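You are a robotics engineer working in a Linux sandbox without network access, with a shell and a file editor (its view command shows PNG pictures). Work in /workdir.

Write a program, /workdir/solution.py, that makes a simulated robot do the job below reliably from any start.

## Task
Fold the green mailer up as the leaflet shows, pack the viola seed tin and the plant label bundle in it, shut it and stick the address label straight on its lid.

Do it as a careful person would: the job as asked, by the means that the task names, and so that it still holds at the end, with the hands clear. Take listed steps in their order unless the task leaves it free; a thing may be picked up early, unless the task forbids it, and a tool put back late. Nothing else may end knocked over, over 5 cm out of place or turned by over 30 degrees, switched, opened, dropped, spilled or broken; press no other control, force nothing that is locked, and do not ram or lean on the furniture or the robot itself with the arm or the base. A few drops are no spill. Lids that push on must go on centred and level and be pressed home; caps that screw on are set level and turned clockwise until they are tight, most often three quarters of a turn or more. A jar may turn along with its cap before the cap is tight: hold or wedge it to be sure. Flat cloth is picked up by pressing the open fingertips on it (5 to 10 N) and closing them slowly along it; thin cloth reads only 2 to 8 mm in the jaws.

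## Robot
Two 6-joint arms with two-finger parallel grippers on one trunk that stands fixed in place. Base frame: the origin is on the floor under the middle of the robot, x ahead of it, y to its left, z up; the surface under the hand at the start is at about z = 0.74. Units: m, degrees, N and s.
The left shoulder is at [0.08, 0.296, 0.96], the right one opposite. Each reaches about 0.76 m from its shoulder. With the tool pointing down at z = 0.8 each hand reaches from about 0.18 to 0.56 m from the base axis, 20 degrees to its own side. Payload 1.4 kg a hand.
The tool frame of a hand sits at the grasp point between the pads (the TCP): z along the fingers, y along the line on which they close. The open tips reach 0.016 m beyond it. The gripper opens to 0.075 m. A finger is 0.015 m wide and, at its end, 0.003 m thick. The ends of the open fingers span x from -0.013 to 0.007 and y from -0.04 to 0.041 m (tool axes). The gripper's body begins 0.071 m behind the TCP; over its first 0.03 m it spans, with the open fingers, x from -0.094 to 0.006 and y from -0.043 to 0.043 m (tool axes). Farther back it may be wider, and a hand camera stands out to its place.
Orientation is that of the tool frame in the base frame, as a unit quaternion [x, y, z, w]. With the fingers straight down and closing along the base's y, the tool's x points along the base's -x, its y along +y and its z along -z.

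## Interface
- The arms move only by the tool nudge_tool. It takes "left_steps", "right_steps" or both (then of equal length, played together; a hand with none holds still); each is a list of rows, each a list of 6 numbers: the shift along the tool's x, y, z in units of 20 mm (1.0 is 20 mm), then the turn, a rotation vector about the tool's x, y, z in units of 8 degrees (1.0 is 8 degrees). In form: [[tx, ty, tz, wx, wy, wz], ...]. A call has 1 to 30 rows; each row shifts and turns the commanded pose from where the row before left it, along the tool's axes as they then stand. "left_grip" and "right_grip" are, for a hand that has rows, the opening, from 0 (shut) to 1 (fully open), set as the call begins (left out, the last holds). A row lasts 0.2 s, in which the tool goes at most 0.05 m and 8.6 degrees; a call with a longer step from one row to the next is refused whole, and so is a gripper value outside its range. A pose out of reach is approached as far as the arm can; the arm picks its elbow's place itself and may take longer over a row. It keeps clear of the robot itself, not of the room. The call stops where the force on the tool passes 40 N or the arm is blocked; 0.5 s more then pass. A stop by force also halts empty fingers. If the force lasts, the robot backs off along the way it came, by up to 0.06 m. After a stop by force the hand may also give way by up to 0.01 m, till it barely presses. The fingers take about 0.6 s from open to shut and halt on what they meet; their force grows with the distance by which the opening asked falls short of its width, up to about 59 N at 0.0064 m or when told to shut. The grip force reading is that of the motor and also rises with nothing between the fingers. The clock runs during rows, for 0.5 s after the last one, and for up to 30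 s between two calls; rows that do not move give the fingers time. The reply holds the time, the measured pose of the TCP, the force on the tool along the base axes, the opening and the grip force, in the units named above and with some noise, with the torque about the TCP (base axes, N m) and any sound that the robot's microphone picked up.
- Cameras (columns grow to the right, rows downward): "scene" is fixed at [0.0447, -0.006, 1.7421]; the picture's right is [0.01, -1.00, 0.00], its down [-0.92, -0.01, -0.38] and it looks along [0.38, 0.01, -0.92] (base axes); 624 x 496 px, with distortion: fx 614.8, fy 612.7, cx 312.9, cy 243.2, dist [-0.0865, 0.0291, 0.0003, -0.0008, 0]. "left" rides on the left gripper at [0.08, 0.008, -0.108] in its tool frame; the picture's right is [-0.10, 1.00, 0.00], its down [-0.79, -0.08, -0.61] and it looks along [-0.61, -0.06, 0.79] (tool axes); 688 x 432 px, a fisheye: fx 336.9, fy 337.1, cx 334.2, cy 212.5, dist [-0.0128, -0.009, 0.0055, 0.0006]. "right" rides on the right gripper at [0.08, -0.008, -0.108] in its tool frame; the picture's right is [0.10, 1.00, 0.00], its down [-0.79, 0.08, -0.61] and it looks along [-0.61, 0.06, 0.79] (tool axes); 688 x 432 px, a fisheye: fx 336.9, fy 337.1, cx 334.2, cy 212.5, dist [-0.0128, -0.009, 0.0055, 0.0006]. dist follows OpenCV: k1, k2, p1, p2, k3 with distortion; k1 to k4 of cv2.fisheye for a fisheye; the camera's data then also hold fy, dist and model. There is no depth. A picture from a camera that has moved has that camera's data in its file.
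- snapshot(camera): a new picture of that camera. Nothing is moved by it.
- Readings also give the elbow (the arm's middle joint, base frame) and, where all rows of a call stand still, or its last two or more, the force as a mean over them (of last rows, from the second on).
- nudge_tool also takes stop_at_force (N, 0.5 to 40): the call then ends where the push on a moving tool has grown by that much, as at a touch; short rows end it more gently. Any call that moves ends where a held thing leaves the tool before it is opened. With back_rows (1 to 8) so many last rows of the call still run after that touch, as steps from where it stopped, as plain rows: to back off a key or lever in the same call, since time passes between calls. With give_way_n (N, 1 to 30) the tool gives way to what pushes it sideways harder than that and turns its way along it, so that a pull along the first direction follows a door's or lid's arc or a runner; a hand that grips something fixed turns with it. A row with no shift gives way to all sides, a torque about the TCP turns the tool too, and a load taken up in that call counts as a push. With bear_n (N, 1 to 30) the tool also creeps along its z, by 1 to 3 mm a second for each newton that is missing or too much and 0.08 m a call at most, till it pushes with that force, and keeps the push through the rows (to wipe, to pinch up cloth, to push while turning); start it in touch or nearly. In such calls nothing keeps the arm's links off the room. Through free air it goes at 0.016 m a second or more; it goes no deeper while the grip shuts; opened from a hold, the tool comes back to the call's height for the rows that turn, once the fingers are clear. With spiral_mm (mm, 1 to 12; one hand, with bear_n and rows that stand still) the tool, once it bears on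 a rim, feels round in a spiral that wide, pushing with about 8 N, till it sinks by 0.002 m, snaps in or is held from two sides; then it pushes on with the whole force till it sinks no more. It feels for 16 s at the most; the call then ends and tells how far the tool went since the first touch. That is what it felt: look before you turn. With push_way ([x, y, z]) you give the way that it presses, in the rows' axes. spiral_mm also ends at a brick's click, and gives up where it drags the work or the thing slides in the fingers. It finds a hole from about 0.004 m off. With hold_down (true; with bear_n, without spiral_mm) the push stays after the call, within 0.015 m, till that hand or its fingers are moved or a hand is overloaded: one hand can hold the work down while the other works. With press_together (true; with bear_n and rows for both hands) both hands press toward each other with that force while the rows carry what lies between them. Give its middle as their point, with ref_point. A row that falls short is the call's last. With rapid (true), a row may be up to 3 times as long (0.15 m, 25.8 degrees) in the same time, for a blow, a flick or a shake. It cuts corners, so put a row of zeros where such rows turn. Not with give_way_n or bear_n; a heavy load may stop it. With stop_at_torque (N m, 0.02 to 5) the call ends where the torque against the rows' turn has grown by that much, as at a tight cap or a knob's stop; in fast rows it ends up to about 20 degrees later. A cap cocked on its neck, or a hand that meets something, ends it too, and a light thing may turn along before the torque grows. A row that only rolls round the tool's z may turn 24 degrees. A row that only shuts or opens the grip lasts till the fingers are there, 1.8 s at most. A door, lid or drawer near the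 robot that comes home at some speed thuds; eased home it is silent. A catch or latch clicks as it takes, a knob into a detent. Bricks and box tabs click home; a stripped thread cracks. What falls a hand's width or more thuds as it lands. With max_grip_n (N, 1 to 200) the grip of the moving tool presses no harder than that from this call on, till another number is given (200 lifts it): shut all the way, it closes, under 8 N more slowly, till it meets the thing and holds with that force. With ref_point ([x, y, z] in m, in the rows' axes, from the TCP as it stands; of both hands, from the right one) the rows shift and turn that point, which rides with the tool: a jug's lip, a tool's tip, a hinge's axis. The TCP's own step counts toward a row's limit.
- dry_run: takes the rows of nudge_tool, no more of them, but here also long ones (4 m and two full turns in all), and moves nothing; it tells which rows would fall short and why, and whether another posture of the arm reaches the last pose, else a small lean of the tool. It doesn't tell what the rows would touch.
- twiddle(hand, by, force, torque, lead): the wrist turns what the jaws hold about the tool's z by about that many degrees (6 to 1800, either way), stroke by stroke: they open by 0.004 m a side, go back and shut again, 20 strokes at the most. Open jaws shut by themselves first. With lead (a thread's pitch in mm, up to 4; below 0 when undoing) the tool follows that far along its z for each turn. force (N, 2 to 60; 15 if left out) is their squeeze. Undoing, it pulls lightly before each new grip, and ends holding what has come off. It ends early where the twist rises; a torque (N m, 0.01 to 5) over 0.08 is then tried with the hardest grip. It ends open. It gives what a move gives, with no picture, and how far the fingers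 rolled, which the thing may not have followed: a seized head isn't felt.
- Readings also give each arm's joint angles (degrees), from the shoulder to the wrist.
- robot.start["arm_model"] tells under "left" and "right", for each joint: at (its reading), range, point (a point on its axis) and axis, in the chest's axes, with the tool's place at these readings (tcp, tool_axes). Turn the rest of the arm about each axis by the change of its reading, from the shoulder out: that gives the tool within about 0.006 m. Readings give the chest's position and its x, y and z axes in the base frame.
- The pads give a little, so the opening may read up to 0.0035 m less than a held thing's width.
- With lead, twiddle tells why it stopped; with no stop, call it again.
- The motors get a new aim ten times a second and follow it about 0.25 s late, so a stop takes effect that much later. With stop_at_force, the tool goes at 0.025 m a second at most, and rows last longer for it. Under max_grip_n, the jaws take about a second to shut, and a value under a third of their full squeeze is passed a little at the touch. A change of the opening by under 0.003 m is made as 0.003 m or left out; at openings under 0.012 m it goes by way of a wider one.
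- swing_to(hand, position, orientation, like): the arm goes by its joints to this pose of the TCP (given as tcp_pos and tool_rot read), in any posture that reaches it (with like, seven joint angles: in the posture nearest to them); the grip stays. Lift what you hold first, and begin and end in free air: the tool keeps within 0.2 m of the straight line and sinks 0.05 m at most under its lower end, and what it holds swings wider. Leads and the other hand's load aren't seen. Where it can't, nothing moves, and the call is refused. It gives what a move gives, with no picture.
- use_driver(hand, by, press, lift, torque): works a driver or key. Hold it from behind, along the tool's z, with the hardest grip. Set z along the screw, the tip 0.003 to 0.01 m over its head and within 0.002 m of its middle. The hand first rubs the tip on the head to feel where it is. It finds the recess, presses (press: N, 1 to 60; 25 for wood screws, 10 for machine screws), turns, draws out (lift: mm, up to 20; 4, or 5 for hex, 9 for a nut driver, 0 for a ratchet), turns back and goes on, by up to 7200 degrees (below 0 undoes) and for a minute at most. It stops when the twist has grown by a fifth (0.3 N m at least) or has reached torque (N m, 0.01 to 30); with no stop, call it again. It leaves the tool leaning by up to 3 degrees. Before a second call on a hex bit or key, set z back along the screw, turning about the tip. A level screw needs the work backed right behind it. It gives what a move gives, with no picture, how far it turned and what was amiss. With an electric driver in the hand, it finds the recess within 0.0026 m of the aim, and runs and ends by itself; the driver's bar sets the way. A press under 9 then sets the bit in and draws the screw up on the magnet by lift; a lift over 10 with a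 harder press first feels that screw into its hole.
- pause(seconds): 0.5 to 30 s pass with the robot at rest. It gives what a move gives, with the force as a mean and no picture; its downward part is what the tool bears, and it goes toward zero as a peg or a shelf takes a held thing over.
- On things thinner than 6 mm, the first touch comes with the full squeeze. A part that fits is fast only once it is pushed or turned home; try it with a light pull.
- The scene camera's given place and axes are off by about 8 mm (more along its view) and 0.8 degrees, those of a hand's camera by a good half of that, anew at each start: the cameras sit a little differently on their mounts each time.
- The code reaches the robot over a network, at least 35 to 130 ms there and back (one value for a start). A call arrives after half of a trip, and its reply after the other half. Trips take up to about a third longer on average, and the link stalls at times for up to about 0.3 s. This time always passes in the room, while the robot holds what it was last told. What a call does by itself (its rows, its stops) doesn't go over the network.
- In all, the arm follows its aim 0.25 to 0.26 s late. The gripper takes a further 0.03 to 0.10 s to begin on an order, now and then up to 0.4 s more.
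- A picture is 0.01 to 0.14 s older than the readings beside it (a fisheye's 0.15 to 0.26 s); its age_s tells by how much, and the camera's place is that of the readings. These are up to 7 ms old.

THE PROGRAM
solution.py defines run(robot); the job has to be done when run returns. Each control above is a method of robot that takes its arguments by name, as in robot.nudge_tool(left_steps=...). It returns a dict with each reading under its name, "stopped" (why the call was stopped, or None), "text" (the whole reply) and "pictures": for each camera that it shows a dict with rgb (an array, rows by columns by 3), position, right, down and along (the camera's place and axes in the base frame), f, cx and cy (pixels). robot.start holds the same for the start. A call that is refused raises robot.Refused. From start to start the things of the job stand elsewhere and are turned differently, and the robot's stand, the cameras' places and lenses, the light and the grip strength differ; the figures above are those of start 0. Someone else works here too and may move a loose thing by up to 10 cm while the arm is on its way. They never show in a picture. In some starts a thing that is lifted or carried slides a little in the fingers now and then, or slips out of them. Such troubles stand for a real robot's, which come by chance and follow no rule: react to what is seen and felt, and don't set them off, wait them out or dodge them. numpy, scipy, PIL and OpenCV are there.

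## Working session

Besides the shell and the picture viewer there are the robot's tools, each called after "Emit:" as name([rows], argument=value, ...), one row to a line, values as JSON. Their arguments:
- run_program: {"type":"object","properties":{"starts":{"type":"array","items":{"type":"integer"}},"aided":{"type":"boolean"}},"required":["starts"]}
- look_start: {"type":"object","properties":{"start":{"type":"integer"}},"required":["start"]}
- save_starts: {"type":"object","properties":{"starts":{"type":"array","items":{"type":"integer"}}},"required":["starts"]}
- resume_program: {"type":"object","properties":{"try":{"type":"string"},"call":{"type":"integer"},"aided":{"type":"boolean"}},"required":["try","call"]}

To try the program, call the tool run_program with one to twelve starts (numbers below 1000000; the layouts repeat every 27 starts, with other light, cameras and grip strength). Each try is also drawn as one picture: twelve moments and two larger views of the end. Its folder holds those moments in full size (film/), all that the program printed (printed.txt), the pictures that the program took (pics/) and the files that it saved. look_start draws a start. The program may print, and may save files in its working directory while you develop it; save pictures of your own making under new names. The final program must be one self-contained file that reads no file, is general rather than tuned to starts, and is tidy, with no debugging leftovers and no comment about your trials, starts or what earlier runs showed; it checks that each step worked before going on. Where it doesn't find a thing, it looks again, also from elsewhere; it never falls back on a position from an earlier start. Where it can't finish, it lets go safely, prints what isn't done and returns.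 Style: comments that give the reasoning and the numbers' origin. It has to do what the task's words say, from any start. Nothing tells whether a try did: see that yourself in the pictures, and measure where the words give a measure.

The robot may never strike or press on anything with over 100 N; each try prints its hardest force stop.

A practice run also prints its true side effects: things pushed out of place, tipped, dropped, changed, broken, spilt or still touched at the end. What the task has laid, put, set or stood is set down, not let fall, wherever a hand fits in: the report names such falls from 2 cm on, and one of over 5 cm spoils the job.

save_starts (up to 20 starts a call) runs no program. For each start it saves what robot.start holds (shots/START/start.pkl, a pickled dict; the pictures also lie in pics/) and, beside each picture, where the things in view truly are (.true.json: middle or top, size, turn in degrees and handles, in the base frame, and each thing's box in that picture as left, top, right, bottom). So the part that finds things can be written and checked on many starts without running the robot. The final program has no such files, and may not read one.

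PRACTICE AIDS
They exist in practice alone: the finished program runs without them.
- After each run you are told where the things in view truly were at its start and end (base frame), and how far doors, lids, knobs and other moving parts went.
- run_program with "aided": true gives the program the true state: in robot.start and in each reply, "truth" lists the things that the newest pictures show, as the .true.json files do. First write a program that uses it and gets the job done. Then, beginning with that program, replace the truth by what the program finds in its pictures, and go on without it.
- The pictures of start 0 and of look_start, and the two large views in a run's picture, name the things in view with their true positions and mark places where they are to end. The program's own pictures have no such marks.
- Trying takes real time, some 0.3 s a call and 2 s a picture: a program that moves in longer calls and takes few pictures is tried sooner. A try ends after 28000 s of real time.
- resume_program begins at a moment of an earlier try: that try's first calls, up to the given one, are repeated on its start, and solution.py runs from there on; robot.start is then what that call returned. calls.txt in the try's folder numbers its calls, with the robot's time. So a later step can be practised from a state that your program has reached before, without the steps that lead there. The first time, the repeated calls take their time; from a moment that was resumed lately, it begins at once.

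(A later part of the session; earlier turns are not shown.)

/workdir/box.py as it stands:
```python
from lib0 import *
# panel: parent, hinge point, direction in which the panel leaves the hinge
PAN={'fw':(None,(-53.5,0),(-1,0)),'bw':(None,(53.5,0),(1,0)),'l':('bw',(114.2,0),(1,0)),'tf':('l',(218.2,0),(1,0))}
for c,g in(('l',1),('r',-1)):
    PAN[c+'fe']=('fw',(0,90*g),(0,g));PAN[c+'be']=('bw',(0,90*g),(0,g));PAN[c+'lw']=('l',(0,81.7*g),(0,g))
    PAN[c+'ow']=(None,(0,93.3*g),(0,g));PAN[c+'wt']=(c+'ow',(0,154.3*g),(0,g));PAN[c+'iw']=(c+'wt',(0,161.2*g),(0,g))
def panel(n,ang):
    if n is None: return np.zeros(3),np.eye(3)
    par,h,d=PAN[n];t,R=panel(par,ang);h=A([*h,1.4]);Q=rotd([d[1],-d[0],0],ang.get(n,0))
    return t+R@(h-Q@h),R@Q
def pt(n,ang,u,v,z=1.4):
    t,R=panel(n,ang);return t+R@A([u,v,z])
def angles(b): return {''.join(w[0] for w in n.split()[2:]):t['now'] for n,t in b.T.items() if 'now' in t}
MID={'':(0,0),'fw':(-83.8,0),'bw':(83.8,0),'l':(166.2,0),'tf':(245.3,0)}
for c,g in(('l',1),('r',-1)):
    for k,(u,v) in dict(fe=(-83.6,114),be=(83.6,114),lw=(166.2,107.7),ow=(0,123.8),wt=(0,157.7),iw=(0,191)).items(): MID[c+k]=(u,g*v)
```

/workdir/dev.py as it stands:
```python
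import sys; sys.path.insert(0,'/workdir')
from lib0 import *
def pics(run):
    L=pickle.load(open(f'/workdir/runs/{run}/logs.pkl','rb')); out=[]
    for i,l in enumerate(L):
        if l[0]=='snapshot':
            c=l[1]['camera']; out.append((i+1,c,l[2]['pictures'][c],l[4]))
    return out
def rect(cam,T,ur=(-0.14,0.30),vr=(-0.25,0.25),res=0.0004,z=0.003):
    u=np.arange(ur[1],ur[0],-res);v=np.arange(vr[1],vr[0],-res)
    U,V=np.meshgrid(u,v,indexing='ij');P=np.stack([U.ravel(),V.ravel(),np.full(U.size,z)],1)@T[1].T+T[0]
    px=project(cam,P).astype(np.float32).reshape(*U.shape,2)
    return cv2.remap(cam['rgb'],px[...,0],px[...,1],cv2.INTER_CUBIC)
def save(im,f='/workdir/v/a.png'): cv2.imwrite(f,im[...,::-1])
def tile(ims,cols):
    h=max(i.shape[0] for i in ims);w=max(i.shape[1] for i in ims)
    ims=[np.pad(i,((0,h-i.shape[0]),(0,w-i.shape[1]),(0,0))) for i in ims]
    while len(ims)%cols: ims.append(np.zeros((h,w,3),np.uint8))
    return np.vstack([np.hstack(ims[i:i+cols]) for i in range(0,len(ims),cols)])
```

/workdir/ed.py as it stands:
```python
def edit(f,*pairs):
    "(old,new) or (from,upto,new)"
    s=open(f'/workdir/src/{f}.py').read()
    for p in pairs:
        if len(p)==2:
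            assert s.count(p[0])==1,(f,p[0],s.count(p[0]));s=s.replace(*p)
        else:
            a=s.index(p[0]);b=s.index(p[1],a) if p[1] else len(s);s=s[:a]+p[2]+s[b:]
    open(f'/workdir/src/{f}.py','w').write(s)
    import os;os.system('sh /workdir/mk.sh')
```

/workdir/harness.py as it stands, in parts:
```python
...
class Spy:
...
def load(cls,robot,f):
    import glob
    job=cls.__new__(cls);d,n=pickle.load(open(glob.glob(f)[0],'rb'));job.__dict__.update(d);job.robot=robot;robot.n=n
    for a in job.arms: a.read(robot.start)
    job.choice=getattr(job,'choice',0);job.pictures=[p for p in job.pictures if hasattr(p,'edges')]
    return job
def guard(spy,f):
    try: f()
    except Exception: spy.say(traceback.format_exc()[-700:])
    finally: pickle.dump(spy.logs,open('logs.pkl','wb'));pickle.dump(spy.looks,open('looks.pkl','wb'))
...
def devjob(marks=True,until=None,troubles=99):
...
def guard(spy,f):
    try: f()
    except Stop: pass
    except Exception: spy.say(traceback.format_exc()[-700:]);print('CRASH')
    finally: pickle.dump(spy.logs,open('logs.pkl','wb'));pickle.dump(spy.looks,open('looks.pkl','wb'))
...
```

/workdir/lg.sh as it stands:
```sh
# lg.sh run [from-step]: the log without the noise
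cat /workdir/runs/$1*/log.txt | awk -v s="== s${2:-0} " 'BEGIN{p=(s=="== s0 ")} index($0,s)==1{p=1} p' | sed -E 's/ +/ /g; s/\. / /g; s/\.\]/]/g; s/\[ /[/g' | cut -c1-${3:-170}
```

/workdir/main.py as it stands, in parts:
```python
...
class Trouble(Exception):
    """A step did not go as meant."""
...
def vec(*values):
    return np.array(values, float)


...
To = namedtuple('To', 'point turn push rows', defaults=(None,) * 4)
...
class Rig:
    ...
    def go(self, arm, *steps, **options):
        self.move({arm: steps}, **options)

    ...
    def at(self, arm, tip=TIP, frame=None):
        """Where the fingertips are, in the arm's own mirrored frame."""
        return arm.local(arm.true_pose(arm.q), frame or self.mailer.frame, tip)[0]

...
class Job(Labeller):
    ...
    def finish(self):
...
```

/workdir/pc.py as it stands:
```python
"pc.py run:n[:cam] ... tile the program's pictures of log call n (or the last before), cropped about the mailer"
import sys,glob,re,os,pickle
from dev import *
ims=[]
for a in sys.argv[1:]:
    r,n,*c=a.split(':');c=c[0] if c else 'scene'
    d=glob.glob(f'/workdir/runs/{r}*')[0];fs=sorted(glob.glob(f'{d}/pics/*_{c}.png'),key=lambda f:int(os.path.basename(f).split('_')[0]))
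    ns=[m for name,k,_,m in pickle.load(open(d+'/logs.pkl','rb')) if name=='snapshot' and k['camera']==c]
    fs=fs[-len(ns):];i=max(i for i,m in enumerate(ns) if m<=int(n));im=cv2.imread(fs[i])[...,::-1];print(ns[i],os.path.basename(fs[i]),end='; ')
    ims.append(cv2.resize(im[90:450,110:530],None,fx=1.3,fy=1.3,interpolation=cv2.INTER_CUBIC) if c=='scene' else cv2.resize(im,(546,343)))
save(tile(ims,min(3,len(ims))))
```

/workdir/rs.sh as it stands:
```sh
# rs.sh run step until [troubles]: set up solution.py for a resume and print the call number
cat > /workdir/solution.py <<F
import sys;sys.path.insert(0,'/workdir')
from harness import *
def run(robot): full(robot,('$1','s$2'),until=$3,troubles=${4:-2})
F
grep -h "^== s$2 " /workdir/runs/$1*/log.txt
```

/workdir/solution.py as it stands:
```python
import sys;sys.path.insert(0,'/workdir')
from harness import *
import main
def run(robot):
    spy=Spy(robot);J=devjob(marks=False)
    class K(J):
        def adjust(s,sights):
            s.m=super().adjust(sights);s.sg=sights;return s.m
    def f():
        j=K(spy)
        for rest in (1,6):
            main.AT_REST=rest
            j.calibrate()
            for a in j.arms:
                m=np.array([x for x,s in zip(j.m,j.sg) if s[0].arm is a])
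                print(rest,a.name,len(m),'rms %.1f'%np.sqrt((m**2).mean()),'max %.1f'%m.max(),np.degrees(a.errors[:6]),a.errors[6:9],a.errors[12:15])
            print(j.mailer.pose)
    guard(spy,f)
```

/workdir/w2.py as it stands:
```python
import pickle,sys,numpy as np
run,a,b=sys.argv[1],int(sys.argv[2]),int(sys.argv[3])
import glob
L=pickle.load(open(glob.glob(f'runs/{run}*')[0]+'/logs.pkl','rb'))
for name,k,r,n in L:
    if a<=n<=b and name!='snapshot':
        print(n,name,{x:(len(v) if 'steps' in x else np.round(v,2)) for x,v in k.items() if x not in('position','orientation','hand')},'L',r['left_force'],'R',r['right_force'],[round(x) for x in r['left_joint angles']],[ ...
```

Emit:
run_program(starts=[409,412,413], aided=true)

```text
start 409: the program ran to its end; ended at 172 s after 118 calls; force stops 0; side effects: none; picture: runs/136_start409/film.png
truly, at the start (base frame, m): green mailer middle [0.444, -0.137, 0.741], turned -96.0 degrees; viola seed tin middle [0.356, 0.216, 0.748], turned -117.0 degrees; green mailer inside top [0.448, -0.138, 0.743], turned -96.0 degrees; plant label bundle middle [0.564, 0.184, 0.748], turned 107.0 degrees; address label middle [0.381, -0.437, 0.815], turned -118.0 degrees; green mailer right front ear middle [0.35, -0.241, 0.741], turned to -0.0 degrees (shut 90.0, open 0.0); green mailer right outer wall middle [0.431, -0.261, 0.741], turned to -0.0 degrees (shut 90.0, open 0.0); green mailer front wall middle [0.361, -0.128, 0.741], turned to 0.0 degrees (shut 90.0, open 0.0); green mailer right wall top middle [0.427, -0.294, 0.741], turned to 0.0 degrees (shut 90.0, open 0.0); green mailer right inner wall middle [0.424, -0.327, 0.741], turned to 0.0 degrees (shut 90.0, open 0.0); green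 mailer left front ear middle [0.375, -0.016, 0.741], turned to -0.0 degrees (shut 90.0, open 0.0); green mailer right back ear middle [0.514, -0.259, 0.741], turned to 0.0 degrees (shut 90.0, open 0.0); label feeder middle [0.417, -0.456, 0.777], turned -118.0 degrees; green mailer back wall middle [0.528, -0.147, 0.741], turned to -0.0 degrees (shut 90.0, open 0.0); green mailer left inner wall middle [0.465, 0.053, 0.741], turned to 0.0 degrees (shut 90.0, open 0.0); green mailer left wall top middle [0.462, 0.02, 0.741], turned to 0.0 degrees (shut 90.0, open 0.0)
truly, at the end (base frame, m): green mailer middle [0.444, -0.137, 0.741], turned -96.0 degrees; viola seed tin middle [0.356, 0.216, 0.748], turned -117.0 degrees; green mailer inside top [0.448, -0.138, 0.743], turned -96.0 degrees; plant label bundle middle [0.564, 0.184, 0.748], turned 107.0 degrees; address label middle [0.381, -0.437, 0.815], turned -118.0 degrees; pink blotter middle [0.323, 0.435, 0.751], turned -91.0 degrees; green mailer right front ear middle [0.35, -0.241, 0.741], turned to -0.0 degrees (shut 90.0, open 0.0); cover card middle [0.408, 0.435, 0.751], turned -89.0 degrees; label feeder middle [0.417, -0.456, 0.777], turned -118.0 degrees; green mailer right inner wall middle [0.424, -0.327, 0.741], turned to 0.0 degrees (shut 90.0, open 0.0); green mailer right wall top middle [0.427, -0.294, 0.741], turned to 0.0 degrees (shut 90.0, open 0.0); green mailer right outer wall middle [0.431, -0.261, 0.741], turned to -0.0 degrees (shut 90.0, open 0.0); batten rest middle [0.456, 0.435, 0.744], turned -90.0 degrees; blue blotter middle [0.493, 0.435, 0.751], turned -89.0 degrees; green mailer front wall middle [0.361, -0.128, 0.741], turned to 0.0 degrees (shut 90.0, open 0.0); green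 mailer right back ear middle [0.514, -0.259, 0.741], turned to 0.0 degrees (shut 90.0, open 0.0)
truly, parts that move: green mailer right front ear turns from 90 (shut) to 0 (open) degrees: -0 at the start, -0 to -0 on the way, -0 at the end; green mailer right outer wall turns from 90 (shut) to 0 (open) degrees: -0 at the start, -0 to -0 on the way, -0 at the end; green mailer front wall turns from 90 (shut) to 0 (open) degrees: 0 at the start, 0 to 0 on the way, 0 at the end; green mailer right wall top turns from 90 (shut) to 0 (open) degrees: 0 at the start, 0 to 0 on the way, 0 at the end; green mailer right inner wall turns from 90 (shut) to 0 (open) degrees: 0 at the start, 0 to 0 on the way, 0 at the end; green mailer left front ear turns from 90 (shut) to 0 (open) degrees: -0 at the start, -0 to -0 on the way, -0 at the end; green mailer right back ear turns from 90 (shut) to 0 (open) degrees: 0 at the start, 0 to 0 on the way, 0 at the end; green mailer back wall turns from 90 (shut) to 0 (open) degrees: -0 at the start, -0 to -0 on the way, -0 at the end
1 left 10 rms 4.4 max 8.8 [ 0.7  0.6  0.1  4.8 -0.2  2.7] [ 4.   3.  -4.8] [-7.9 -2.7  7.9]
1 right 10 rms 2.3 max 3.3 [-0.4  0.5  0.3  1.5  4.6  2.1] [ 1.1 -4.1 -1.8] [-13.3   0.9   6.6]
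[ 436.6 -130.2   -5.5]
6 left 11 rms 3.3 max 6.9 [ 0.7  0.6 -0.2  5.3  0.   3. ] [ 3.7  2.5 -7.2] [-7.6 -2.7  7.6]
6 right 9 rms 1.9 max 2.7 [-0.4  0.5  0.4  1.4  4.6  2.1] [ 0.6 -3.7 -1.3] [-13.3   0.8   7. ]
[ 436.2 -130.1   -5.6]

start 412: the program ran to its end; ended at 184 s after 119 calls; force stops 0; side effects: none; picture: runs/136_start412/film.png
truly, at the start (base frame, m): green mailer middle [0.319, 0.037, 0.741], turned -98.0 degrees; viola seed tin middle [0.314, 0.444, 0.748], turned -5.0 degrees; green mailer inside top [0.323, 0.037, 0.743], turned -98.0 degrees; plant label bundle middle [0.495, 0.25, 0.748], turned 23.0 degrees; address label middle [0.369, -0.28, 0.815], turned -91.0 degrees; green mailer left inner wall middle [0.347, 0.227, 0.741], turned to 0.0 degrees (shut 90.0, open 0.0); green mailer left wall top middle [0.342, 0.194, 0.741], turned to 0.0 degrees (shut 90.0, open 0.0); green mailer right outer wall middle [0.301, -0.085, 0.741], turned to -0.0 degrees (shut 90.0, open 0.0); green mailer right front ear middle [0.221, -0.063, 0.741], turned to -0.0 degrees (shut 90.0, open 0.0); green mailer front wall middle [0.236, 0.05, 0.741], turned to 0.0 degrees (shut 90.0, open 0.0); green mailer right wall top middle [0.296, -0.119, 0.741], turned to 0.0 degrees (shut 90.0, open 0.0); green mailer left outer wall middle [0.337, 0.16, 0.741], turned to -0.0 degrees (shut 90.0, open 0.0); green mailer left front ear middle [0.254, 0.162, 0.741], turned to -0.0 degrees (shut 90.0, open 0.0); green mailer right back ear middle [0.384, -0.087, 0.741], turned to 0.0 degrees (shut 90.0, open 0.0); green mailer right inner wall middle [0.291, -0.152, 0.741], turned to 0.0 degrees (shut 90.0, open 0.0); green mailer back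 wall middle [0.402, 0.025, 0.741], turned to -0.0 degrees (shut 90.0, open 0.0)
truly, at the end (base frame, m): green mailer middle [0.319, 0.037, 0.741], turned -98.0 degrees; viola seed tin middle [0.314, 0.444, 0.748], turned -5.0 degrees; green mailer inside top [0.323, 0.037, 0.743], turned -98.0 degrees; plant label bundle middle [0.495, 0.25, 0.748], turned 23.0 degrees; address label middle [0.369, -0.28, 0.815], turned -91.0 degrees; label feeder middle [0.41, -0.28, 0.777], turned -91.0 degrees; green mailer left inner wall middle [0.347, 0.227, 0.741], turned to 0.0 degrees (shut 90.0, open 0.0); green mailer left wall top middle [0.342, 0.194, 0.741], turned to 0.0 degrees (shut 90.0, open 0.0); green mailer left front ear middle [0.254, 0.162, 0.741], turned to -0.0 degrees (shut 90.0, open 0.0); green mailer right inner wall middle [0.291, -0.152, 0.741], turned to 0.0 degrees (shut 90.0, open 0.0); green mailer left outer wall middle [0.337, 0.16, 0.741], turned to -0.0 degrees (shut 90.0, open 0.0); green mailer right wall top middle [0.296, -0.119, 0.741], turned to 0.0 degrees (shut 90.0, open 0.0); green mailer right outer wall middle [0.301, -0.085, 0.741], turned to -0.0 degrees (shut 90.0, open 0.0); green mailer left back ear middle [0.418, 0.138, 0.741], turned to 0.0 degrees (shut 90.0, open 0.0); green mailer right front ear middle [0.221, -0.063, 0.741], turned to -0.0 degrees (shut 90.0, open 0.0); green mailer right back ear middle [0.384, -0.087, 0.741], turned to 0.0 degrees (shut 90.0, open 0.0)
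truly, parts that move: green mailer left inner wall turns from 90 (shut) to 0 (open) degrees: 0 at the start, 0 to 0 on the way, 0 at the end; green mailer left wall top turns from 90 (shut) to 0 (open) degrees: 0 at the start, 0 to 0 on the way, 0 at the end; green mailer right outer wall turns from 90 (shut) to 0 (open) degrees: -0 at the start, -0 to -0 on the way, -0 at the end; green mailer right front ear turns from 90 (shut) to 0 (open) degrees: -0 at the start, -0 to -0 on the way, -0 at the end; green mailer front wall turns from 90 (shut) to 0 (open) degrees: 0 at the start, 0 to 0 on the way, 0 at the end; green mailer right wall top turns from 90 (shut) to 0 (open) degrees: 0 at the start, 0 to 0 on the way, 0 at the end; green mailer left outer wall turns from 90 (shut) to 0 (open) degrees: -0 at the start, -0 to -0 on the way, -0 at the end; green mailer left front ear turns from 90 (shut) to 0 (open) degrees: -0 at the start, -0 to -0 on the way, -0 at the end
1 left 11 rms 1.9 max 3.1 [-0.7 -0.1  0.4 -1.5  0.4 -1.3] [-5.3 -1.1 -1.4] [ 0.1  1.3 -0.6]
1 right 9 rms 1.6 max 2.5 [-0.5 -0.4  1.3  1.5 -0.1  1.4] [ 5.4 -0.1 -2.2] [-1.3  1.9  1.6]
[315.5  33.1  -9.1]
6 left 11 rms 1.6 max 2.5 [-0.7 -0.2  0.3 -1.3  0.4 -1.3] [-5.  -0.8 -1.2] [0.6 1.5 0.6]
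6 right 9 rms 1.7 max 2.4 [-0.5 -0.4  1.3  1.6 -0.2  1.3] [ 5.4  0.1 -2.8] [-1.5  1.9  1.6]
[316.   32.9  -9.2]

start 413: the program ran to its end; ended at 174 s after 119 calls; force stops 0; side effects: none; picture: runs/136_start413/film.png
truly, at the start (base frame, m): green mailer middle [0.291, 0.1, 0.741], turned -114.0 degrees; viola seed tin middle [0.523, 0.278, 0.748], turned 9.0 degrees; green mailer inside top [0.294, 0.099, 0.743], turned -114.0 degrees; plant label bundle middle [0.279, 0.403, 0.748], turned 143.0 degrees; address label middle [0.393, -0.292, 0.815], turned -100.0 degrees; green mailer right outer wall middle [0.24, -0.013, 0.741], turned to -0.0 degrees (shut 90.0, open 0.0); green mailer right wall top middle [0.227, -0.044, 0.741], turned to 0.0 degrees (shut 90.0, open 0.0); green mailer right back ear middle [0.32, -0.037, 0.741], turned to 0.0 degrees (shut 90.0, open 0.0); green mailer right inner wall middle [0.213, -0.075, 0.741], turned to 0.0 degrees (shut 90.0, open 0.0); green mailer right front ear middle [0.169, 0.03, 0.741], turned to -0.0 degrees (shut 90.0, open 0.0); green mailer back wall middle [0.368, 0.066, 0.741], turned to -0.0 degrees (shut 90.0, open 0.0); green mailer right lid wing middle [0.401, -0.063, 0.741], turned to 0.0 degrees (shut 90.0, open 0.0); green mailer front wall middle [0.214, 0.134, 0.741], turned to 0.0 degrees (shut 90.0, open 0.0); green mailer lid middle [0.443, 0.033, 0.741], turned to -0.0 degrees (shut 90.0, open 0.0); green mailer left outer wall middle [0.341, 0.214, 0.741], turned to -0.0 degrees (shut 90.0, open 0.0); green mailer left wall top middle [0.354, 0.245, 0.741], turned to 0.0 degrees (shut 90.0, open 0.0)
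truly, at the end (base frame, m): green mailer middle [0.291, 0.1, 0.741], turned -114.0 degrees; viola seed tin middle [0.523, 0.278, 0.748], turned 9.0 degrees; green mailer inside top [0.294, 0.099, 0.743], turned -114.0 degrees; plant label bundle middle [0.279, 0.403, 0.748], turned 143.0 degrees; address label middle [0.393, -0.292, 0.815], turned -100.0 degrees; green mailer left front ear middle [0.261, 0.237, 0.741], turned to -0.0 degrees (shut 90.0, open 0.0); green mailer left inner wall middle [0.368, 0.275, 0.741], turned to 0.0 degrees (shut 90.0, open 0.0); green mailer left wall top middle [0.354, 0.245, 0.741], turned to 0.0 degrees (shut 90.0, open 0.0); label feeder middle [0.433, -0.3, 0.777], turned -100.0 degrees; green mailer left outer wall middle [0.341, 0.214, 0.741], turned to -0.0 degrees (shut 90.0, open 0.0); green mailer front wall middle [0.214, 0.134, 0.741], turned to 0.0 degrees (shut 90.0, open 0.0); green mailer left back ear middle [0.412, 0.171, 0.741], turned to 0.0 degrees (shut 90.0, open 0.0); pink blotter middle [0.223, 0.585, 0.751], turned -91.0 degrees; cover card middle [0.308, 0.585, 0.751], turned -89.0 degrees; batten rest middle [0.356, 0.585, 0.744], turned -90.0 degrees; green mailer right inner wall middle [0.213, -0.075, 0.741], turned to 0.0 degrees (shut 90.0, open 0.0)
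truly, parts that move: green mailer right outer wall turns from 90 (shut) to 0 (open) degrees: -0 at the start, -0 to -0 on the way, -0 at the end; green mailer right wall top turns from 90 (shut) to 0 (open) degrees: 0 at the start, 0 to 0 on the way, 0 at the end; green mailer right back ear turns from 90 (shut) to 0 (open) degrees: 0 at the start, 0 to 0 on the way, 0 at the end; green mailer right inner wall turns from 90 (shut) to 0 (open) degrees: 0 at the start, 0 to 0 on the way, 0 at the end; green mailer right front ear turns from 90 (shut) to 0 (open) degrees: -0 at the start, -0 to -0 on the way, -0 at the end; green mailer back wall turns from 90 (shut) to 0 (open) degrees: -0 at the start, -0 to -0 on the way, -0 at the end; green mailer right lid wing turns from 90 (shut) to 0 (open) degrees: 0 at the start, 0 to 0 on the way, 0 at the end; green mailer front wall turns from 90 (shut) to 0 (open) degrees: 0 at the start, 0 to 0 on the way, 0 at the end
1 left 11 rms 2.2 max 4.3 [ 0.8 -0.5  1.  -1.1 -1.4  0.2] [ 1.1 -1.4 -2. ] [-1.4 -2.2 -0.4]
1 right 11 rms 2.0 max 3.5 [ 0.6  0.6  0.6 -2.4 -0.4  0.9] [-2.  -0.2  0.5] [-4.5 -1.   2.5]
[294.5 100.3 -23.4]
6 left 10 rms 2.0 max 3.0 [ 0.7 -0.4  1.1 -1.2 -1.6  0.1] [ 1.5 -1.2 -2.6] [-1.1 -2.  -1. ]
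6 right 11 rms 1.9 max 3.0 [ 0.6  0.6  0.5 -2.4 -0.4  0.9] [-1.8 -0.6  0.6] [-4.5 -1.2  2.6]
[294.4 100.3 -23.3]
```

```bash
cd /workdir; python - <<'E'
from ed import edit
edit('7_fold',("for arm in arms}, frame=frame, stride=35)","for arm in arms}, frame=frame, stride=35, still=AT_REST // 2)"))
E
sh rs.sh 133_start409 9 14 4; sed -n '/^def fold_front_wall\|    def fold_front_wall/,/^    def fold_ears/p' src/7_fold.py; sh lg.sh 133_start412 3 200
```

```text
== s9 pack the label bundle call 390 clock 737.5 MB 457
    def fold_front_wall(self, arm):
        """Once it is lifted, the same hold with the hand half a turn back takes the wall as far as it goes."""
        helper = self.other(arm)
        if self.angles(arm)['front'] < 15 and self.edge_height(arm, 'front_ear', -78, 138) < 14:
            self.pin(helper, -76, 108, leaning(16, -20, -90), 14, gap=26)  # in line with the thrust
            self.prise_up(arm, 'front_ear', -78, 138, 10, dict(front_ear=1), 77, 10, 2.5)
            self.unpin(helper)
        self.hold_floor(helper, 18, 40, leaning(27, 0), OPEN)
        if self.angles(arm)['front'] < 35:
            self.lift_front_wall(arm)
        wall = self.grip_ear(arm, -1, -0.15)
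        self.expect(arm, front=85, front_ear=0)
        self.go(arm, *[self.on_ear(a, -1, -0.15) for a in np.linspace(wall, 160, 14)[1:]], stride=10, still=1)
        self.hold_still(arm, 20)
        self.go(arm, *[self.on_ear(a, -1, -0.15) for a in np.linspace(160, 97, 8)[1:]])
        self.let_go(arm, 45, 60)
        self.ready(arm)
        self.leave_floor(helper)
        self.confirm(arm, *self.side_views(*self.arms), front=72)

    # ------------------------------------------------------------------------ ears

    def fold_ear(self, arm, wall):
        """Sweep the ear round with the shut fingertips until it nearly lies on its wall."""
        ear, lean = wall + '_ear', min(self.angles(arm)[wall], 82)  # the first touch pushes the wall out
        # At the back, the lean keeps the hand's body from getting behind the lid's wing.
        u, turn, farthest, force = (78.5, leaning(38, -35, 25), 168, 2.5) if wall == 'back' else (-78.5, leaning(0, -22), 152, 2)

        def behind(angle, share=0.0, radius=34, off=5):
            angles = {wall: lean, ear: angle}
            return To(spot(ear, u, EAR_V + radius, -off, **angles), turn, share * force * facing(ear, **angles))

        first = min(-15, self.angles(arm)[ear])  # the wall's overfold has bent it back
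        outside = behind(first, 0, 75, 12)
        self.go(arm, To(outside.point + 50 * Z, turn), outside, behind(first, 0, 34, 12), gap=0)
        self.expect(arm, **{wall: 72, ear: 95})
        self.go(arm, *[behind(a, 1) for a in np.linspace(10, farthest, 15)], still=1)
        self.mark(ear)
        self.wait(15)
        clear = behind(80, 0, 34, 25)
        self.go(arm, *[behind(a, (a - 90) / 75) for a in np.linspace(farthest, 90, 5)], clear,
                To(clear.point + vec(-20 * (u > 0), 30, 50)))
        self.confirm(arm, *self.side_views(arm), **{ear: 78})

    def fold_ears(self, arm):
== s3 fold the front wall call 127 clock 240.3 MB 479
 plan [397 37 11] Lchest=9 Rroom=12 Rlid=6
 plan -> [370 150 16] for [380 150 16]
134 LOOK [379 142 15] bw=85 l=-0 tf=4
 plan [379 142 15] Llid=4
138 LOOK [380 141 14] bw=81 l=6
 ! 141 stopped in row 4 (left hand): the force on the tool passed its limit at 43 N (the readings are from after the stop); the commanded
146 edge9 | d [-2 2] 0 L[-80 109 5][-3 0 2]g25.5 R[-64 100 10][-3 -2 -1]g75.0
 ! 148 stopped in row 11 (left hand): the force on the tool passed its limit at 44 N (the readings are from after the stop); the commande
 ! 149 stopped in row 3 (left hand): the force on the tool passed its limit at 41 N (the readings are from after the stop); the commanded
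149 TROUBLE While trying to fold the front wall: a move stopped in row 3 (left hand): the force on the tool passed its limit at 41 N (the readings are from after the stop).
169 LOOK [381 142 14] tf=1 rfe=28
173 LOOK [383 140 14] bw=78
177 pinched rfe=37 | d [-2 2] 0 L[15 44 4][-1 1 1]g74.9 R[-89 105 13][-1 1 1]g2.1
179 top rfe=7 low=3 row=-5 fw=99 | d [5 3] -5 L[22 41 7][5 -1 4]g74.5 R[-49 108 33][-4 0 -2]g2.3
184 LOOK [395 139 13] fw=53 rfe=24 row=-0 rwt=3 POSE [0.5 -4.4 -0 ]
188 pinched rfe=17 rwt=0 | d [1 4] 0 L[11 45 4][6 -1 1]g74.9 R[-70 107 33][0 0 1]g2.1
190 top rfe=-32 lfe=-11 fw=140 | d [-2 5] 0 L[19 44 4][14 -2 1]g75.0 R[-31 102 32][-6 -2 8]g5.7
204 LOOK [396 142 15] fw=86 lfe=-4 rfe=-5 low=0
== s4 fold the right ears call 204 clock 421.0 MB 479
 plan [396 142 15] card=7
 plan -> [360 90 16]
211 LOOK [368 93 16] fw=80
215 LOOK [369 92 16] fw=87 lfe=-7
218 front_ear rfe=154 fw=70 | d [-1 2] 0 L[7 38 6][0 3 3]g41.4 R[-40 61 29][-5 -2 0]g0.0
226 LOOK [369 93 16] rfe=96
229 back_ear rfe=93 bw=69 rbe=172 | d [-2 1] 0 L[7 36 6][1 3 3]g41.2 R[56 60 35][9 2 6]g0.0
237 LOOK [368 93 16] rbe=109
== s5 fold the left ears call 239 clock 524.6 MB 479
 plan [368 93 16] Lchest=8
 plan -> [330 0 -20] for [350 0 -24]
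246 LOOK [343 5 -16] bw=74 rbe=104
 plan -> [360 0 -28] for [350 0 -24]
253 LOOK [357 3 -27] 
257 LOOK [358 4 -27] 
260 front_ear lfe=160 | d [-0 -0] 0 L[-45 59 32][-4 -4 0]g0.0 R[6 34 3][-1 0 0]g41.2
268 LOOK [357 3 -27] lfe=98 lbe=-14
271 back_ear lbe=159 bw=61 | d [0 1] 0 L[56 61 32][8 3 3]g0.0 R[7 33 3][-1 0 0]g41.2
279 LOOK [357 2 -27] bw=67 lbe=103 ERR lbe=103(96)
== s6 fold one side wall call 281 clock 641.8 MB 479
 plan [357 2 -27] Rj2=8 Rj3=20 Rchest=35
 plan -> [350 30 -4] for [420 90 12]
288 LOOK [357 28 -6] bw=72
 plan -> [420 90 12]
295 LOOK [422 84 9] lbe=99
 plan [422 84 9] card=5
299 LOOK [423 86 9] lbe=102
301 seat lbe=96 bw=75 fw=93 | d [-0 0] 0 L[-63 66 46][-7 4 -1]g0.0 R[5 35 3][-2 1 0]g40.5
306 pinched fw=86 llw=8 | d [-0 0] 0 L[78 100 116][0 -2 1]g2.1 R[5 35 3][-2 1 0]g40.5
308 seat bw=89 llw=-10 | d [-0 0] 0 L[52 100 119][0 -1 1]g2.1 R[5 35 3][-2 1 0]g40.5
313 LOOK [424 87 9] fw=89 bw=83 lbe=102 llw=-4 ERR lbe=102(96)
320 edge9 lbe=96 fw=86 | d [-1 -0] 0 L[2 182 14][-7 -1 0]g75.0 R[4 32 4][-2 -3 1]g40.9
323 prised lwt=32 low=21 liw=24 | d [-1 -1] 0 L[2 132 87][-6 -1 -3]g75.0 R[6 35 4][0 0 1]g40.7
326 LOOK [424 86 8] fw=89 lbe=101 low=5 lwt=13 liw=3
330 pinched lwt=18 lbe=96 fw=86 liw=15 | d [-1 0] 0 L[-2 191 29][-2 -1 3]g2.5 R[5 35 4][0 0 1]g40.7
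332 top lwt=6 low=86 liw=2 | d [0 1] 0 L[0 92 107][0 -1 -1]g2.3 R[6 34 4][0 -1 1]g40.5
337 LOOK [426 88 8] fw=89 lbe=99 low=42 lwt=9 liw=8
342 LOOK [427 88 9] 
345 arc lwt=87 lbe=97 low=91 liw=34 | d [-2 1] 0 L[1 94 46][-3 5 -4]g50.2 R[-2 129 6][0 -2 3]g40.3
348 down lwt=90 lbe=90 lfe=93 fw=85 liw=60 | d [-2 1] 0 L[4 76 23][4 -1 5]g36.9 R[-2 129 6][0 -2 3]g40.3
350 squeezed lwt=67 lfe=90 liw=113 | d [1 -0] -1 L[8 88 23][8 -2 8]g8.4 R[-1 129 6][0 -1 3]g40.3
353 10 lwt=77 liw=103 | d [1 -0] -1 L[6 89 20][6 -1 6]g9.1 R[-1 129 6][1 -1 3]g40.3
 ! 354 heard: click, click
355 16 lwt=80 liw=100 | d [1 -0] -1 L[5 91 16][5 1 2]g9.3 R[-1 129 6][1 -1 3]g40.3
363 LOOK [429 87 8] fw=90 bw=88 rwt=3
== s7 fold the other side wall call 363 clock 772.5 MB 479
 plan [429 87 8] Rroom=10
 plan -> [380 135 0]
368 pinched | d [-1 -3] 0 L[-13 86 31][2 -3 1]g8.7
376 LOOK [375 131 0] 
 plan [375 131 -0] Rroom=3
380 pinched | d [-1 -0] 0 L[-14 89 33][1 -1 3]g8.7
383 LOOK [378 129 0] 
386 lid rlw=-12 l=-13 bw=83 | d [1 1] 1 L[-18 91 29][0 -1 -1]g8.7 R[86 104 111][2 -3 0]g0.0
390 LOOK [382 127 1] bw=87 l=-3 rbe=108 rlw=-2
395 edge5 rbe=103 | d [-1 2] 1 L[-18 90 29][2 -4 -1]g8.9 R[3 183 13][-5 0 -1]g75.0
398 prised | d [2 2] 2 L[-17 91 29][3 -3 -1]g8.9 R[3 120 88][-5 -12 -2]g74.9
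401 LOOK [386 127 3] rfe=96 rbe=107 riw=10
405 pinched riw=23 rfe=92 rwt=11 | d [-1 2] 0 L[-17 91 29][3 -3 -1]g8.7 R[1 190 27][1 -2 1]g2.3
407 top riw=6 row=85 rwt=3 | d [-0 3] 1 L[-17 91 29][4 -4 -1]g8.9 R[3 91 109][3 -2 1]g2.3
412 LOOK [387 126 3] rfe=96 row=42 riw=13
415 arc riw=36 rfe=92 row=90 rwt=82 | d [-1 2] 0 L[-18 91 29][4 -5 -1]g8.7 R[2 93 45][-1 3 -5]g50.5
418 down riw=46 rbe=94 rwt=99 | d [-1 2] 0 L[-17 90 29][4 -5 -1]g8.7 R[3 75 26][3 -2 9]g36.3
420 squeezed riw=106 rfe=90 rbe=90 rwt=74 | d [-0 2] 1 L[-17 90 29][4 -5 -1]g8.7 R[6 89 26][6 -1 11]g8.6
 ! 422 heard: click, click
423 10 riw=99 rwt=81 | d [-0 2] 1 L[-17 90 29][5 -5 -1]g8.7 R[3 89 22][3 -1 8]g9.1
432 LOOK [380 123 0] 
== s8 pack the seed tin call 432 clock 879.3 MB 479
433 score 0.35 [7.2 -19.8 0 ] | d [-2 1] 0 
 plan [380 123 -0] card=13
 plan -> [400 15 0]
438 pinched | d [-2 -2] 0 L[-11 88 33][4 -2 3]g8.7
446 LOOK [396 16 0] l=0 rlw=1
452 gripped score 0.61 [0.5 0.5 0 ] -0 | d [-1 1] 1 L[-85 427 7][-2 0 0]g54.3
457 above score 0.61 [-3.1 -3.4 -0 ] 90 | d [-1 1] 0 L[-7 -12 85][-5 -2 -2]g54.3
459 seated | d [-1 1] 0 L[13 -9 17][-2 -2 2]g54.3
463 pushed | d [0 1] 0 L[12 -10 19][-4 0 0]g42.4
471 LOOK [397 16 0] 
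472 score 0.79 [19.5 -14.9 0 ] | d [-0 1] 0 
== s9 pack the label bundle call 472 clock 936.6 MB 479
473 score 0.20 [9.8 6.8 0 ] | d [-0 1] 0 
 plan [397 16 -0] Llid=11
 plan -> [420 -30 20]
478 pinched | d [1 -3] 0 L[-13 86 32][2 -3 2]g8.7
486 LOOK [417 -31 20] 
492 gripped score 0.65 [0 -1 0] 0 | d [-0 0] 0 L[190 241 1][-2 -1 -6]g21.5
497 above score 0.62 [0.4 -5.5 0 ] 90 | d [-0 0] 0 L[-20 -6 80][1 -1 -3]g21.3
499 seated | d [-0 0] 0 L[-28 2 7][-3 1 -3]g21.3
507 LOOK [417 -32 20] 
508 score 0.83 [-27 -0.1 0 ] | d [-0 0] 0 
== s10 fold the tuck flap call 508 clock 991.3 MB 479
 plan [417 -32 20] Lj5=3
 plan -> [400 15 4]
513 pinched | d [-0 -0] 0 L[-16 89 31][-1 0 1]g8.7
521 LOOK [394 16 4] 
525 pinched | d [0 4] 0 R[-14 89 31][1 -1 1]g8.7
528 LOOK [395 19 4] 
532 pinched tf=13 l=3 | d [3 2] -2 L[40 53 199][-4 -2 2]g2.9 R[-16 89 27][0 -3 -3]g8.9
534 top riw=86 tf=121 l=-7 llw=-19 rwt=95 | d [2 -0] -7 L[14 55 163][-22 0 24]g5.1 R[-22 89 22][-5 -4 -8]g9.9
544 LOOK [392 26 0] l=-1 tf=80 llw=-4 rwt=82 riw=98 ERR tf=80(72)
== s11 fold the left wing call 544 clock 1071.2 MB 479
548 pinched riw=87 rwt=93 | d [-0 4] 0 L[-31 183 122][-1 -3 2]g25.8 R[-13 89 30][2 0 0]g8.9
551 LOOK [392 28 0] rwt=82 riw=98
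555 pinched riw=87 llw=0 rwt=93 | d [0 2] 0 L[54 100 119][-1 -2 1]g2.1 R[-17 90 26][-1 -1 -4]g8.9
557 top tf=72 llw=66 | d [0 2] 0 L[38 88 123][4 -3 5]g2.1 R[-16 90 26][-1 -1 -4]g8.9
563 LOOK [393 30 1] bw=90 l=2 tf=79 llw=30 rwt=82 riw=98
566 wing riw=86 tf=72 l=-5 llw=147 rwt=94 | d [-1 1] 0 L[33 49 123][6 -3 9]g0.0 R[-18 91 26][0 -2 -4]g8.9
574 LOOK [392 29 0] l=-1 tf=79 llw=88 rwt=82 riw=98 ERR tf=79(72)
== s12 fold the right wing call 574 clock 1141.7 MB 479
578 pinched rwt=93 | d [0 -2] 0 L[-13 86 32][2 -3 2]g8.7
581 LOOK [393 25 0] rlw=-2 rwt=82
585 pinched riw=86 rlw=1 rwt=93 | d [-0 3] 0 L[-16 93 29][-1 -1 -1]g8.7 R[54 102 117][0 0 -1]g2.1
587 top rlw=66 | d [1 2] 1 L[-16 92 29][0 -2 -1]g8.7 R[37 88 120][4 -2 2]g2.1
593 LOOK [395 24 0] l=2 rlw=37 rwt=82 riw=98
596 wing riw=87 rlw=146 tf=72 l=-5 rwt=93 | d [0 2] 0 L[-17 92 29][0 -2 -1]g8.7 R[36 51 123][8 -1 9]g0.0
604 LOOK [394 28 0] l=-1 tf=79 rlw=87 rwt=82 riw=98 ERR tf=79(72)
== s13 shut the lid call 604 clock 1211.5 MB 479
607 press tf=122 l=7 rwt=93 | d [1 0] 0 L[32 6 147][-9 2 -14]g39.7
609 43 l=20 | d [-3 -1] 0 L[0 4 128][12 0 5]g40.5
 ! 610 stopped in row 3 (left hand): the held thing left the tool; the commanded pose is now the measured one
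612 fork tf=140 l=29 | d [-10 -2] 1 L[-9 3 120][7 -2 6]g26.4
614 60 l=42 | d [-10 -2] 1 L[-20 3 107][4 -2 9]g26.4
616 in l=71 | d [-8 -3] 1 L[-33 3 76][-3 -2 0]g26.8
618 half tf=120 l=75 | d [-9 -3] 1 L[-39 3 73][-3 0 -1]g35.2
620 upright tf=95 l=84 | d [-13 -1] 1 L[-52 6 71][-6 2 -10]g52.2
622 pressed tf=88 l=91 | d [-14 -2] 1 L[-53 5 62][-5 1 -5]g52.1
627 LOOK [381 26 1] l=88 tf=94 rwt=82
== s14 stick on the label call 627 clock 1255.8 MB 479
628 hold 1 riw=87 l=91 rwt=92 | d [-1 0] 0 L[-2 174 131][-3 0 -2]g52.2
 plan [381 26 1] Rchest=4
 plan -> [410 0 -4]
635 LOOK [417 -6 -3] l=88 tf=88 rlw=90 rwt=82 riw=98
641 pinched riw=87 l=92 rwt=92 | d [-1 1] 0 R[-65 279 83][5 -3 6]g0.4
645 score 0.76 [-1.5 -3.5 0 ] -0.6 | d [-1 1] 0 R[-14 17 114][0 -2 -1]g0.4
648 touch | d [-1 1] 0 R[-15 16 102][-1 0 1]g0.4
650 down | d [-1 1] 0 R[-26 16 66][1 0 1]g0.4
653 pinned | d [-2 1] 0 L[8 -13 65][-3 2 4]g0.0 R[-27 16 66][0 0 1]g0.4
656 out | d [-2 1] 0 L[8 -13 65][-3 2 4]g0.0 R[-58 16 71][1 0 0]g12.3
670 LOOK [416 -6 -3] l=88 rwt=82 riw=98 ex 0.74
671 score 0.82 [0.5 -2 0 ] 0.0 riw=87 l=91 rwt=92 | d [-1 1] 0 
```

Emit:
resume_program(try="133_start409", call=390, aided=true)

```text
start 409: the program ran to its end; ended at 1174 s after 215 calls; force stops 0; side effects: none; picture: runs/137_start409/film.png
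truly, at the start (base frame, m): green mailer middle [0.444, -0.137, 0.741], turned -96.0 degrees; viola seed tin middle [0.356, 0.216, 0.748], turned -117.0 degrees; green mailer inside top [0.448, -0.138, 0.743], turned -96.0 degrees; plant label bundle middle [0.564, 0.184, 0.748], turned 107.0 degrees; address label middle [0.381, -0.437, 0.815], turned -118.0 degrees; green mailer right front ear middle [0.35, -0.241, 0.741], turned to -0.0 degrees (shut 90.0, open 0.0); green mailer right outer wall middle [0.431, -0.261, 0.741], turned to -0.0 degrees (shut 90.0, open 0.0); green mailer front wall middle [0.361, -0.128, 0.741], turned to 0.0 degrees (shut 90.0, open 0.0); green mailer right wall top middle [0.427, -0.294, 0.741], turned to 0.0 degrees (shut 90.0, open 0.0); green mailer right inner wall middle [0.424, -0.327, 0.741], turned to 0.0 degrees (shut 90.0, open 0.0); green mailer left front ear middle [0.375, -0.016, 0.741], turned to -0.0 degrees (shut 90.0, open 0.0); green mailer right back ear middle [0.514, -0.259, 0.741], turned to 0.0 degrees (shut 90.0, open 0.0); label feeder middle [0.417, -0.456, 0.777], turned -118.0 degrees; green mailer back wall middle [0.528, -0.147, 0.741], turned to -0.0 degrees (shut 90.0, open 0.0); green mailer left inner wall middle [0.465, 0.053, 0.741], turned to 0.0 degrees (shut 90.0, open 0.0); green mailer left wall top middle [0.462, 0.02, 0.741], turned to 0.0 degrees (shut 90.0, open 0.0)
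truly, at the end (base frame, m): address label middle [0.429, -0.017, 0.802], turned -91.0 degrees; green mailer right wall top middle [0.423, -0.09, 0.802], turned to 92.5 degrees (shut 90.0, open 0.0); green mailer left wall top middle [0.429, 0.09, 0.803], turned to 83.6 degrees (shut 90.0, open 0.0); green mailer right outer wall middle [0.423, -0.094, 0.772], turned to 89.6 degrees (shut 90.0, open 0.0); green mailer left outer wall middle [0.429, 0.093, 0.772], turned to 89.6 degrees (shut 90.0, open 0.0); green mailer right lid wing middle [0.425, -0.082, 0.778], turned to 89.0 degrees (shut 90.0, open 0.0); green mailer right inner wall middle [0.424, -0.086, 0.772], turned to 86.8 degrees (shut 90.0, open 0.0); green mailer left inner wall middle [0.429, 0.086, 0.773], turned to 95.7 degrees (shut 90.0, open 0.0); green mailer left lid wing middle [0.43, 0.082, 0.778], turned to 89.0 degrees (shut 90.0, open 0.0); green mailer lid middle [0.426, 0.0, 0.8], turned to 91.5 degrees (shut 90.0, open 0.0); green mailer front wall middle [0.372, 0.001, 0.772], turned to 89.4 degrees (shut 90.0, open 0.0); green mailer tuck flap middle [0.375, 0.001, 0.771], turned to 88.1 degrees (shut 90.0, open 0.0); green mailer back wall middle [0.479, -0.002, 0.772], turned to 91.1 degrees (shut 90.0, open 0.0); cover card middle [0.408, 0.435, 0.751], turned -89.0 degrees; batten rest middle [0.456, 0.435, 0.744], turned -90.0 degrees; label feeder middle [0.417, -0.456, 0.777], turned -118.0 degrees
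truly, parts that move: green mailer right front ear turns from 90 (shut) to 0 (open) degrees: -0 at the start, -0 to -0 on the way, -0 at the end; green mailer right outer wall turns from 90 (shut) to 0 (open) degrees: -0 at the start, -0 to 90.3 on the way, 89.6 at the end; green mailer front wall turns from 90 (shut) to 0 (open) degrees: 0 at the start, 0 to 89.7 on the way, 89.4 at the end; green mailer right wall top turns from 90 (shut) to 0 (open) degrees: 0 at the start, 0 to 95 on the way, 92.5 at the end; green mailer right inner wall turns from 90 (shut) to 0 (open) degrees: 0 at the start, 0 to 96.5 on the way, 86.8 at the end; green mailer left front ear turns from 90 (shut) to 0 (open) degrees: -0 at the start, -0 to 89.5 on the way, 89.5 at the end; green mailer right back ear turns from 90 (shut) to 0 (open) degrees: 0 at the start, 0 to 89.8 on the way, 89.5 at the end; green mailer back wall turns from 90 (shut) to 0 (open) degrees: -0 at the start, -0 to 91.3 on the way, 91.1 at the end
The mailer is folded, packed, shut and labelled.
```

```bash
cd /workdir; sh lg.sh 137_start409 9 160 | head -14; grep "^== s8\|^== s14" runs/133_start410/log.txt; cat > solution.py <<'F'
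import sys;sys.path.insert(0,'/workdir')
from harness import *
def run(robot):
    spy=Spy(robot);J=devjob(troubles=20)
    class K(J):
        def stow(s,thing,pitch):
            arm=s.left;start=s.at(arm)
            s.go(arm,To(vec(*start[:2],max(start[2],60))))
            raise Trouble('forced')
    def f():
        load(K,spy,'/workdir/runs/133_start410/s8.ck').finish()
    guard(spy,f)
F
```

```text
== s9 pack the label bundle call 390 clock 0 MB 104
391 score 0.15 [32 -24.5 0 ] | d [-3 -1] 0 
 plan [458 -26 -2] Lj2=2 Llid=11
 plan -> [420 -30 20]
396 pinched fw=89 | d [-2 -3] 0 L[-14 89 30][1 0 0]g8.8
404 LOOK [421 -31 20] fw=92
407 hover [0.6 7 0 ] -0.01 fw=89 | d [-2 -1] 0 L[216 167 95][-3 -4 -2]g43.8
411 gripped score 0.61 [-1.5 -3 0 ] -1 | d [-2 -1] 0 L[221 167 1][-4 -2 -6]g21.3
417 above score 0.59 [9.5 -28.3 0 ] 89 | d [-2 -1] 0 L[-11 -30 86][11 -25 3]g21.3
419 seated | d [-3 1] -1 L[-28 27 30][-3 4 21]g21.5
427 LOOK [420 -29 19] fw=92
428 score 0.69 [-9.7 -48.2 0 ] | d [-2 -1] 0 
== s10 fold the tuck flap call 428 clock 797.0 MB 300
 plan [420 -29 19] Lj5=4
== s8 pack the seed tin call 375 clock 729.1 MB 481
== s14 stick on the label call 571 clock 1098.5 MB 481
```

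```bash
cd /workdir; python w2.py 137_start409 411 421; grep -n "^ *!\|^41[0-9]" runs/137_start409/log.txt | cut -c1-220 | head; python pc.py 137_start409:417 137_start409:417:left 137_start409:419 137_start409:423:left 137_start409:427 137_start409:428
```

```text
412 nudge_tool {'left_steps': 30} L [0.6, -0.3, -1.2] R [-1.7, 0.0, 0.5] [23, 23, 0, 119, 35, 87, -39] [1, 36, 0, 84, 54, 67, -16] 
413 nudge_tool {'left_steps': 4} L [-2.7, 1.4, 0.1] R [-1.3, 0.1, -0.1] [33, 30, 0, 107, 39, 87, -35] [1, 36, 0, 84, 54, 67, -16] 
414 nudge_tool {'left_steps': 3} L [-0.4, 0.9, -0.6] R [-1.7, -0.8, -0.3] [33, 26, 0, 104, 47, 87, -36] [1, 36, 0, 84, 54, 67, -16] 
415 nudge_tool {'left_steps': 12} L [-1.9, 2.4, 0.0] R [-0.5, 0.2, -0.8] [47, 73, 0, 18, 77, 86, -21] [1, 36, 0, 84, 54, 67, -16] 
418 nudge_tool {'left_steps': 15} L [2.2, -1.8, 12.2] R [-1.1, -0.3, 0.9] [47, 63, 0, 52, 63, 86, -22] [1, 36, 0, 84, 54, 67, -16] 
420 nudge_tool {'left_grip': np.float64(0.37), 'left_steps': 4} L [0.7, -1.0, 0.8] R [0.1, 0.0, 0.4] [47, 64, 0, 53, 59, 86, -22] [1, 36, 0, 84, 54, 67, -16] 
421 nudge_tool {'left_steps': 9} L [-1.6, 2.5, 0.2] R [-0.5, -0.3, 0.6] [47, 70, 0, 19, 74, 86, -21] [1, 36, 0, 84, 54, 67, -16] 
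8:411   gripped score 0.61 [-1.5 -3.   0. ] -1  | d [-2. -1.] 0 L[221 167   1][-4 -2 -6]g21.3
9:417   above score 0.59 [  9.5 -28.3   0. ] 89  | d [-2. -1.] 0 L[-11 -30  86][ 11 -25   3]g21.3
10:419   seated  | d [-3.  1.] -1 L[-28  27  30][-3  4 21]g21.5
46:  ! 543 stopped in row 4 (right hand): the held thing left the tool; the commanded pose is now the measured one
417 463_scene.png; 416 462_left.png; 419 465_scene.png; 422 468_left.png; 425 471_scene.png; 428 474_scene.png; 
```

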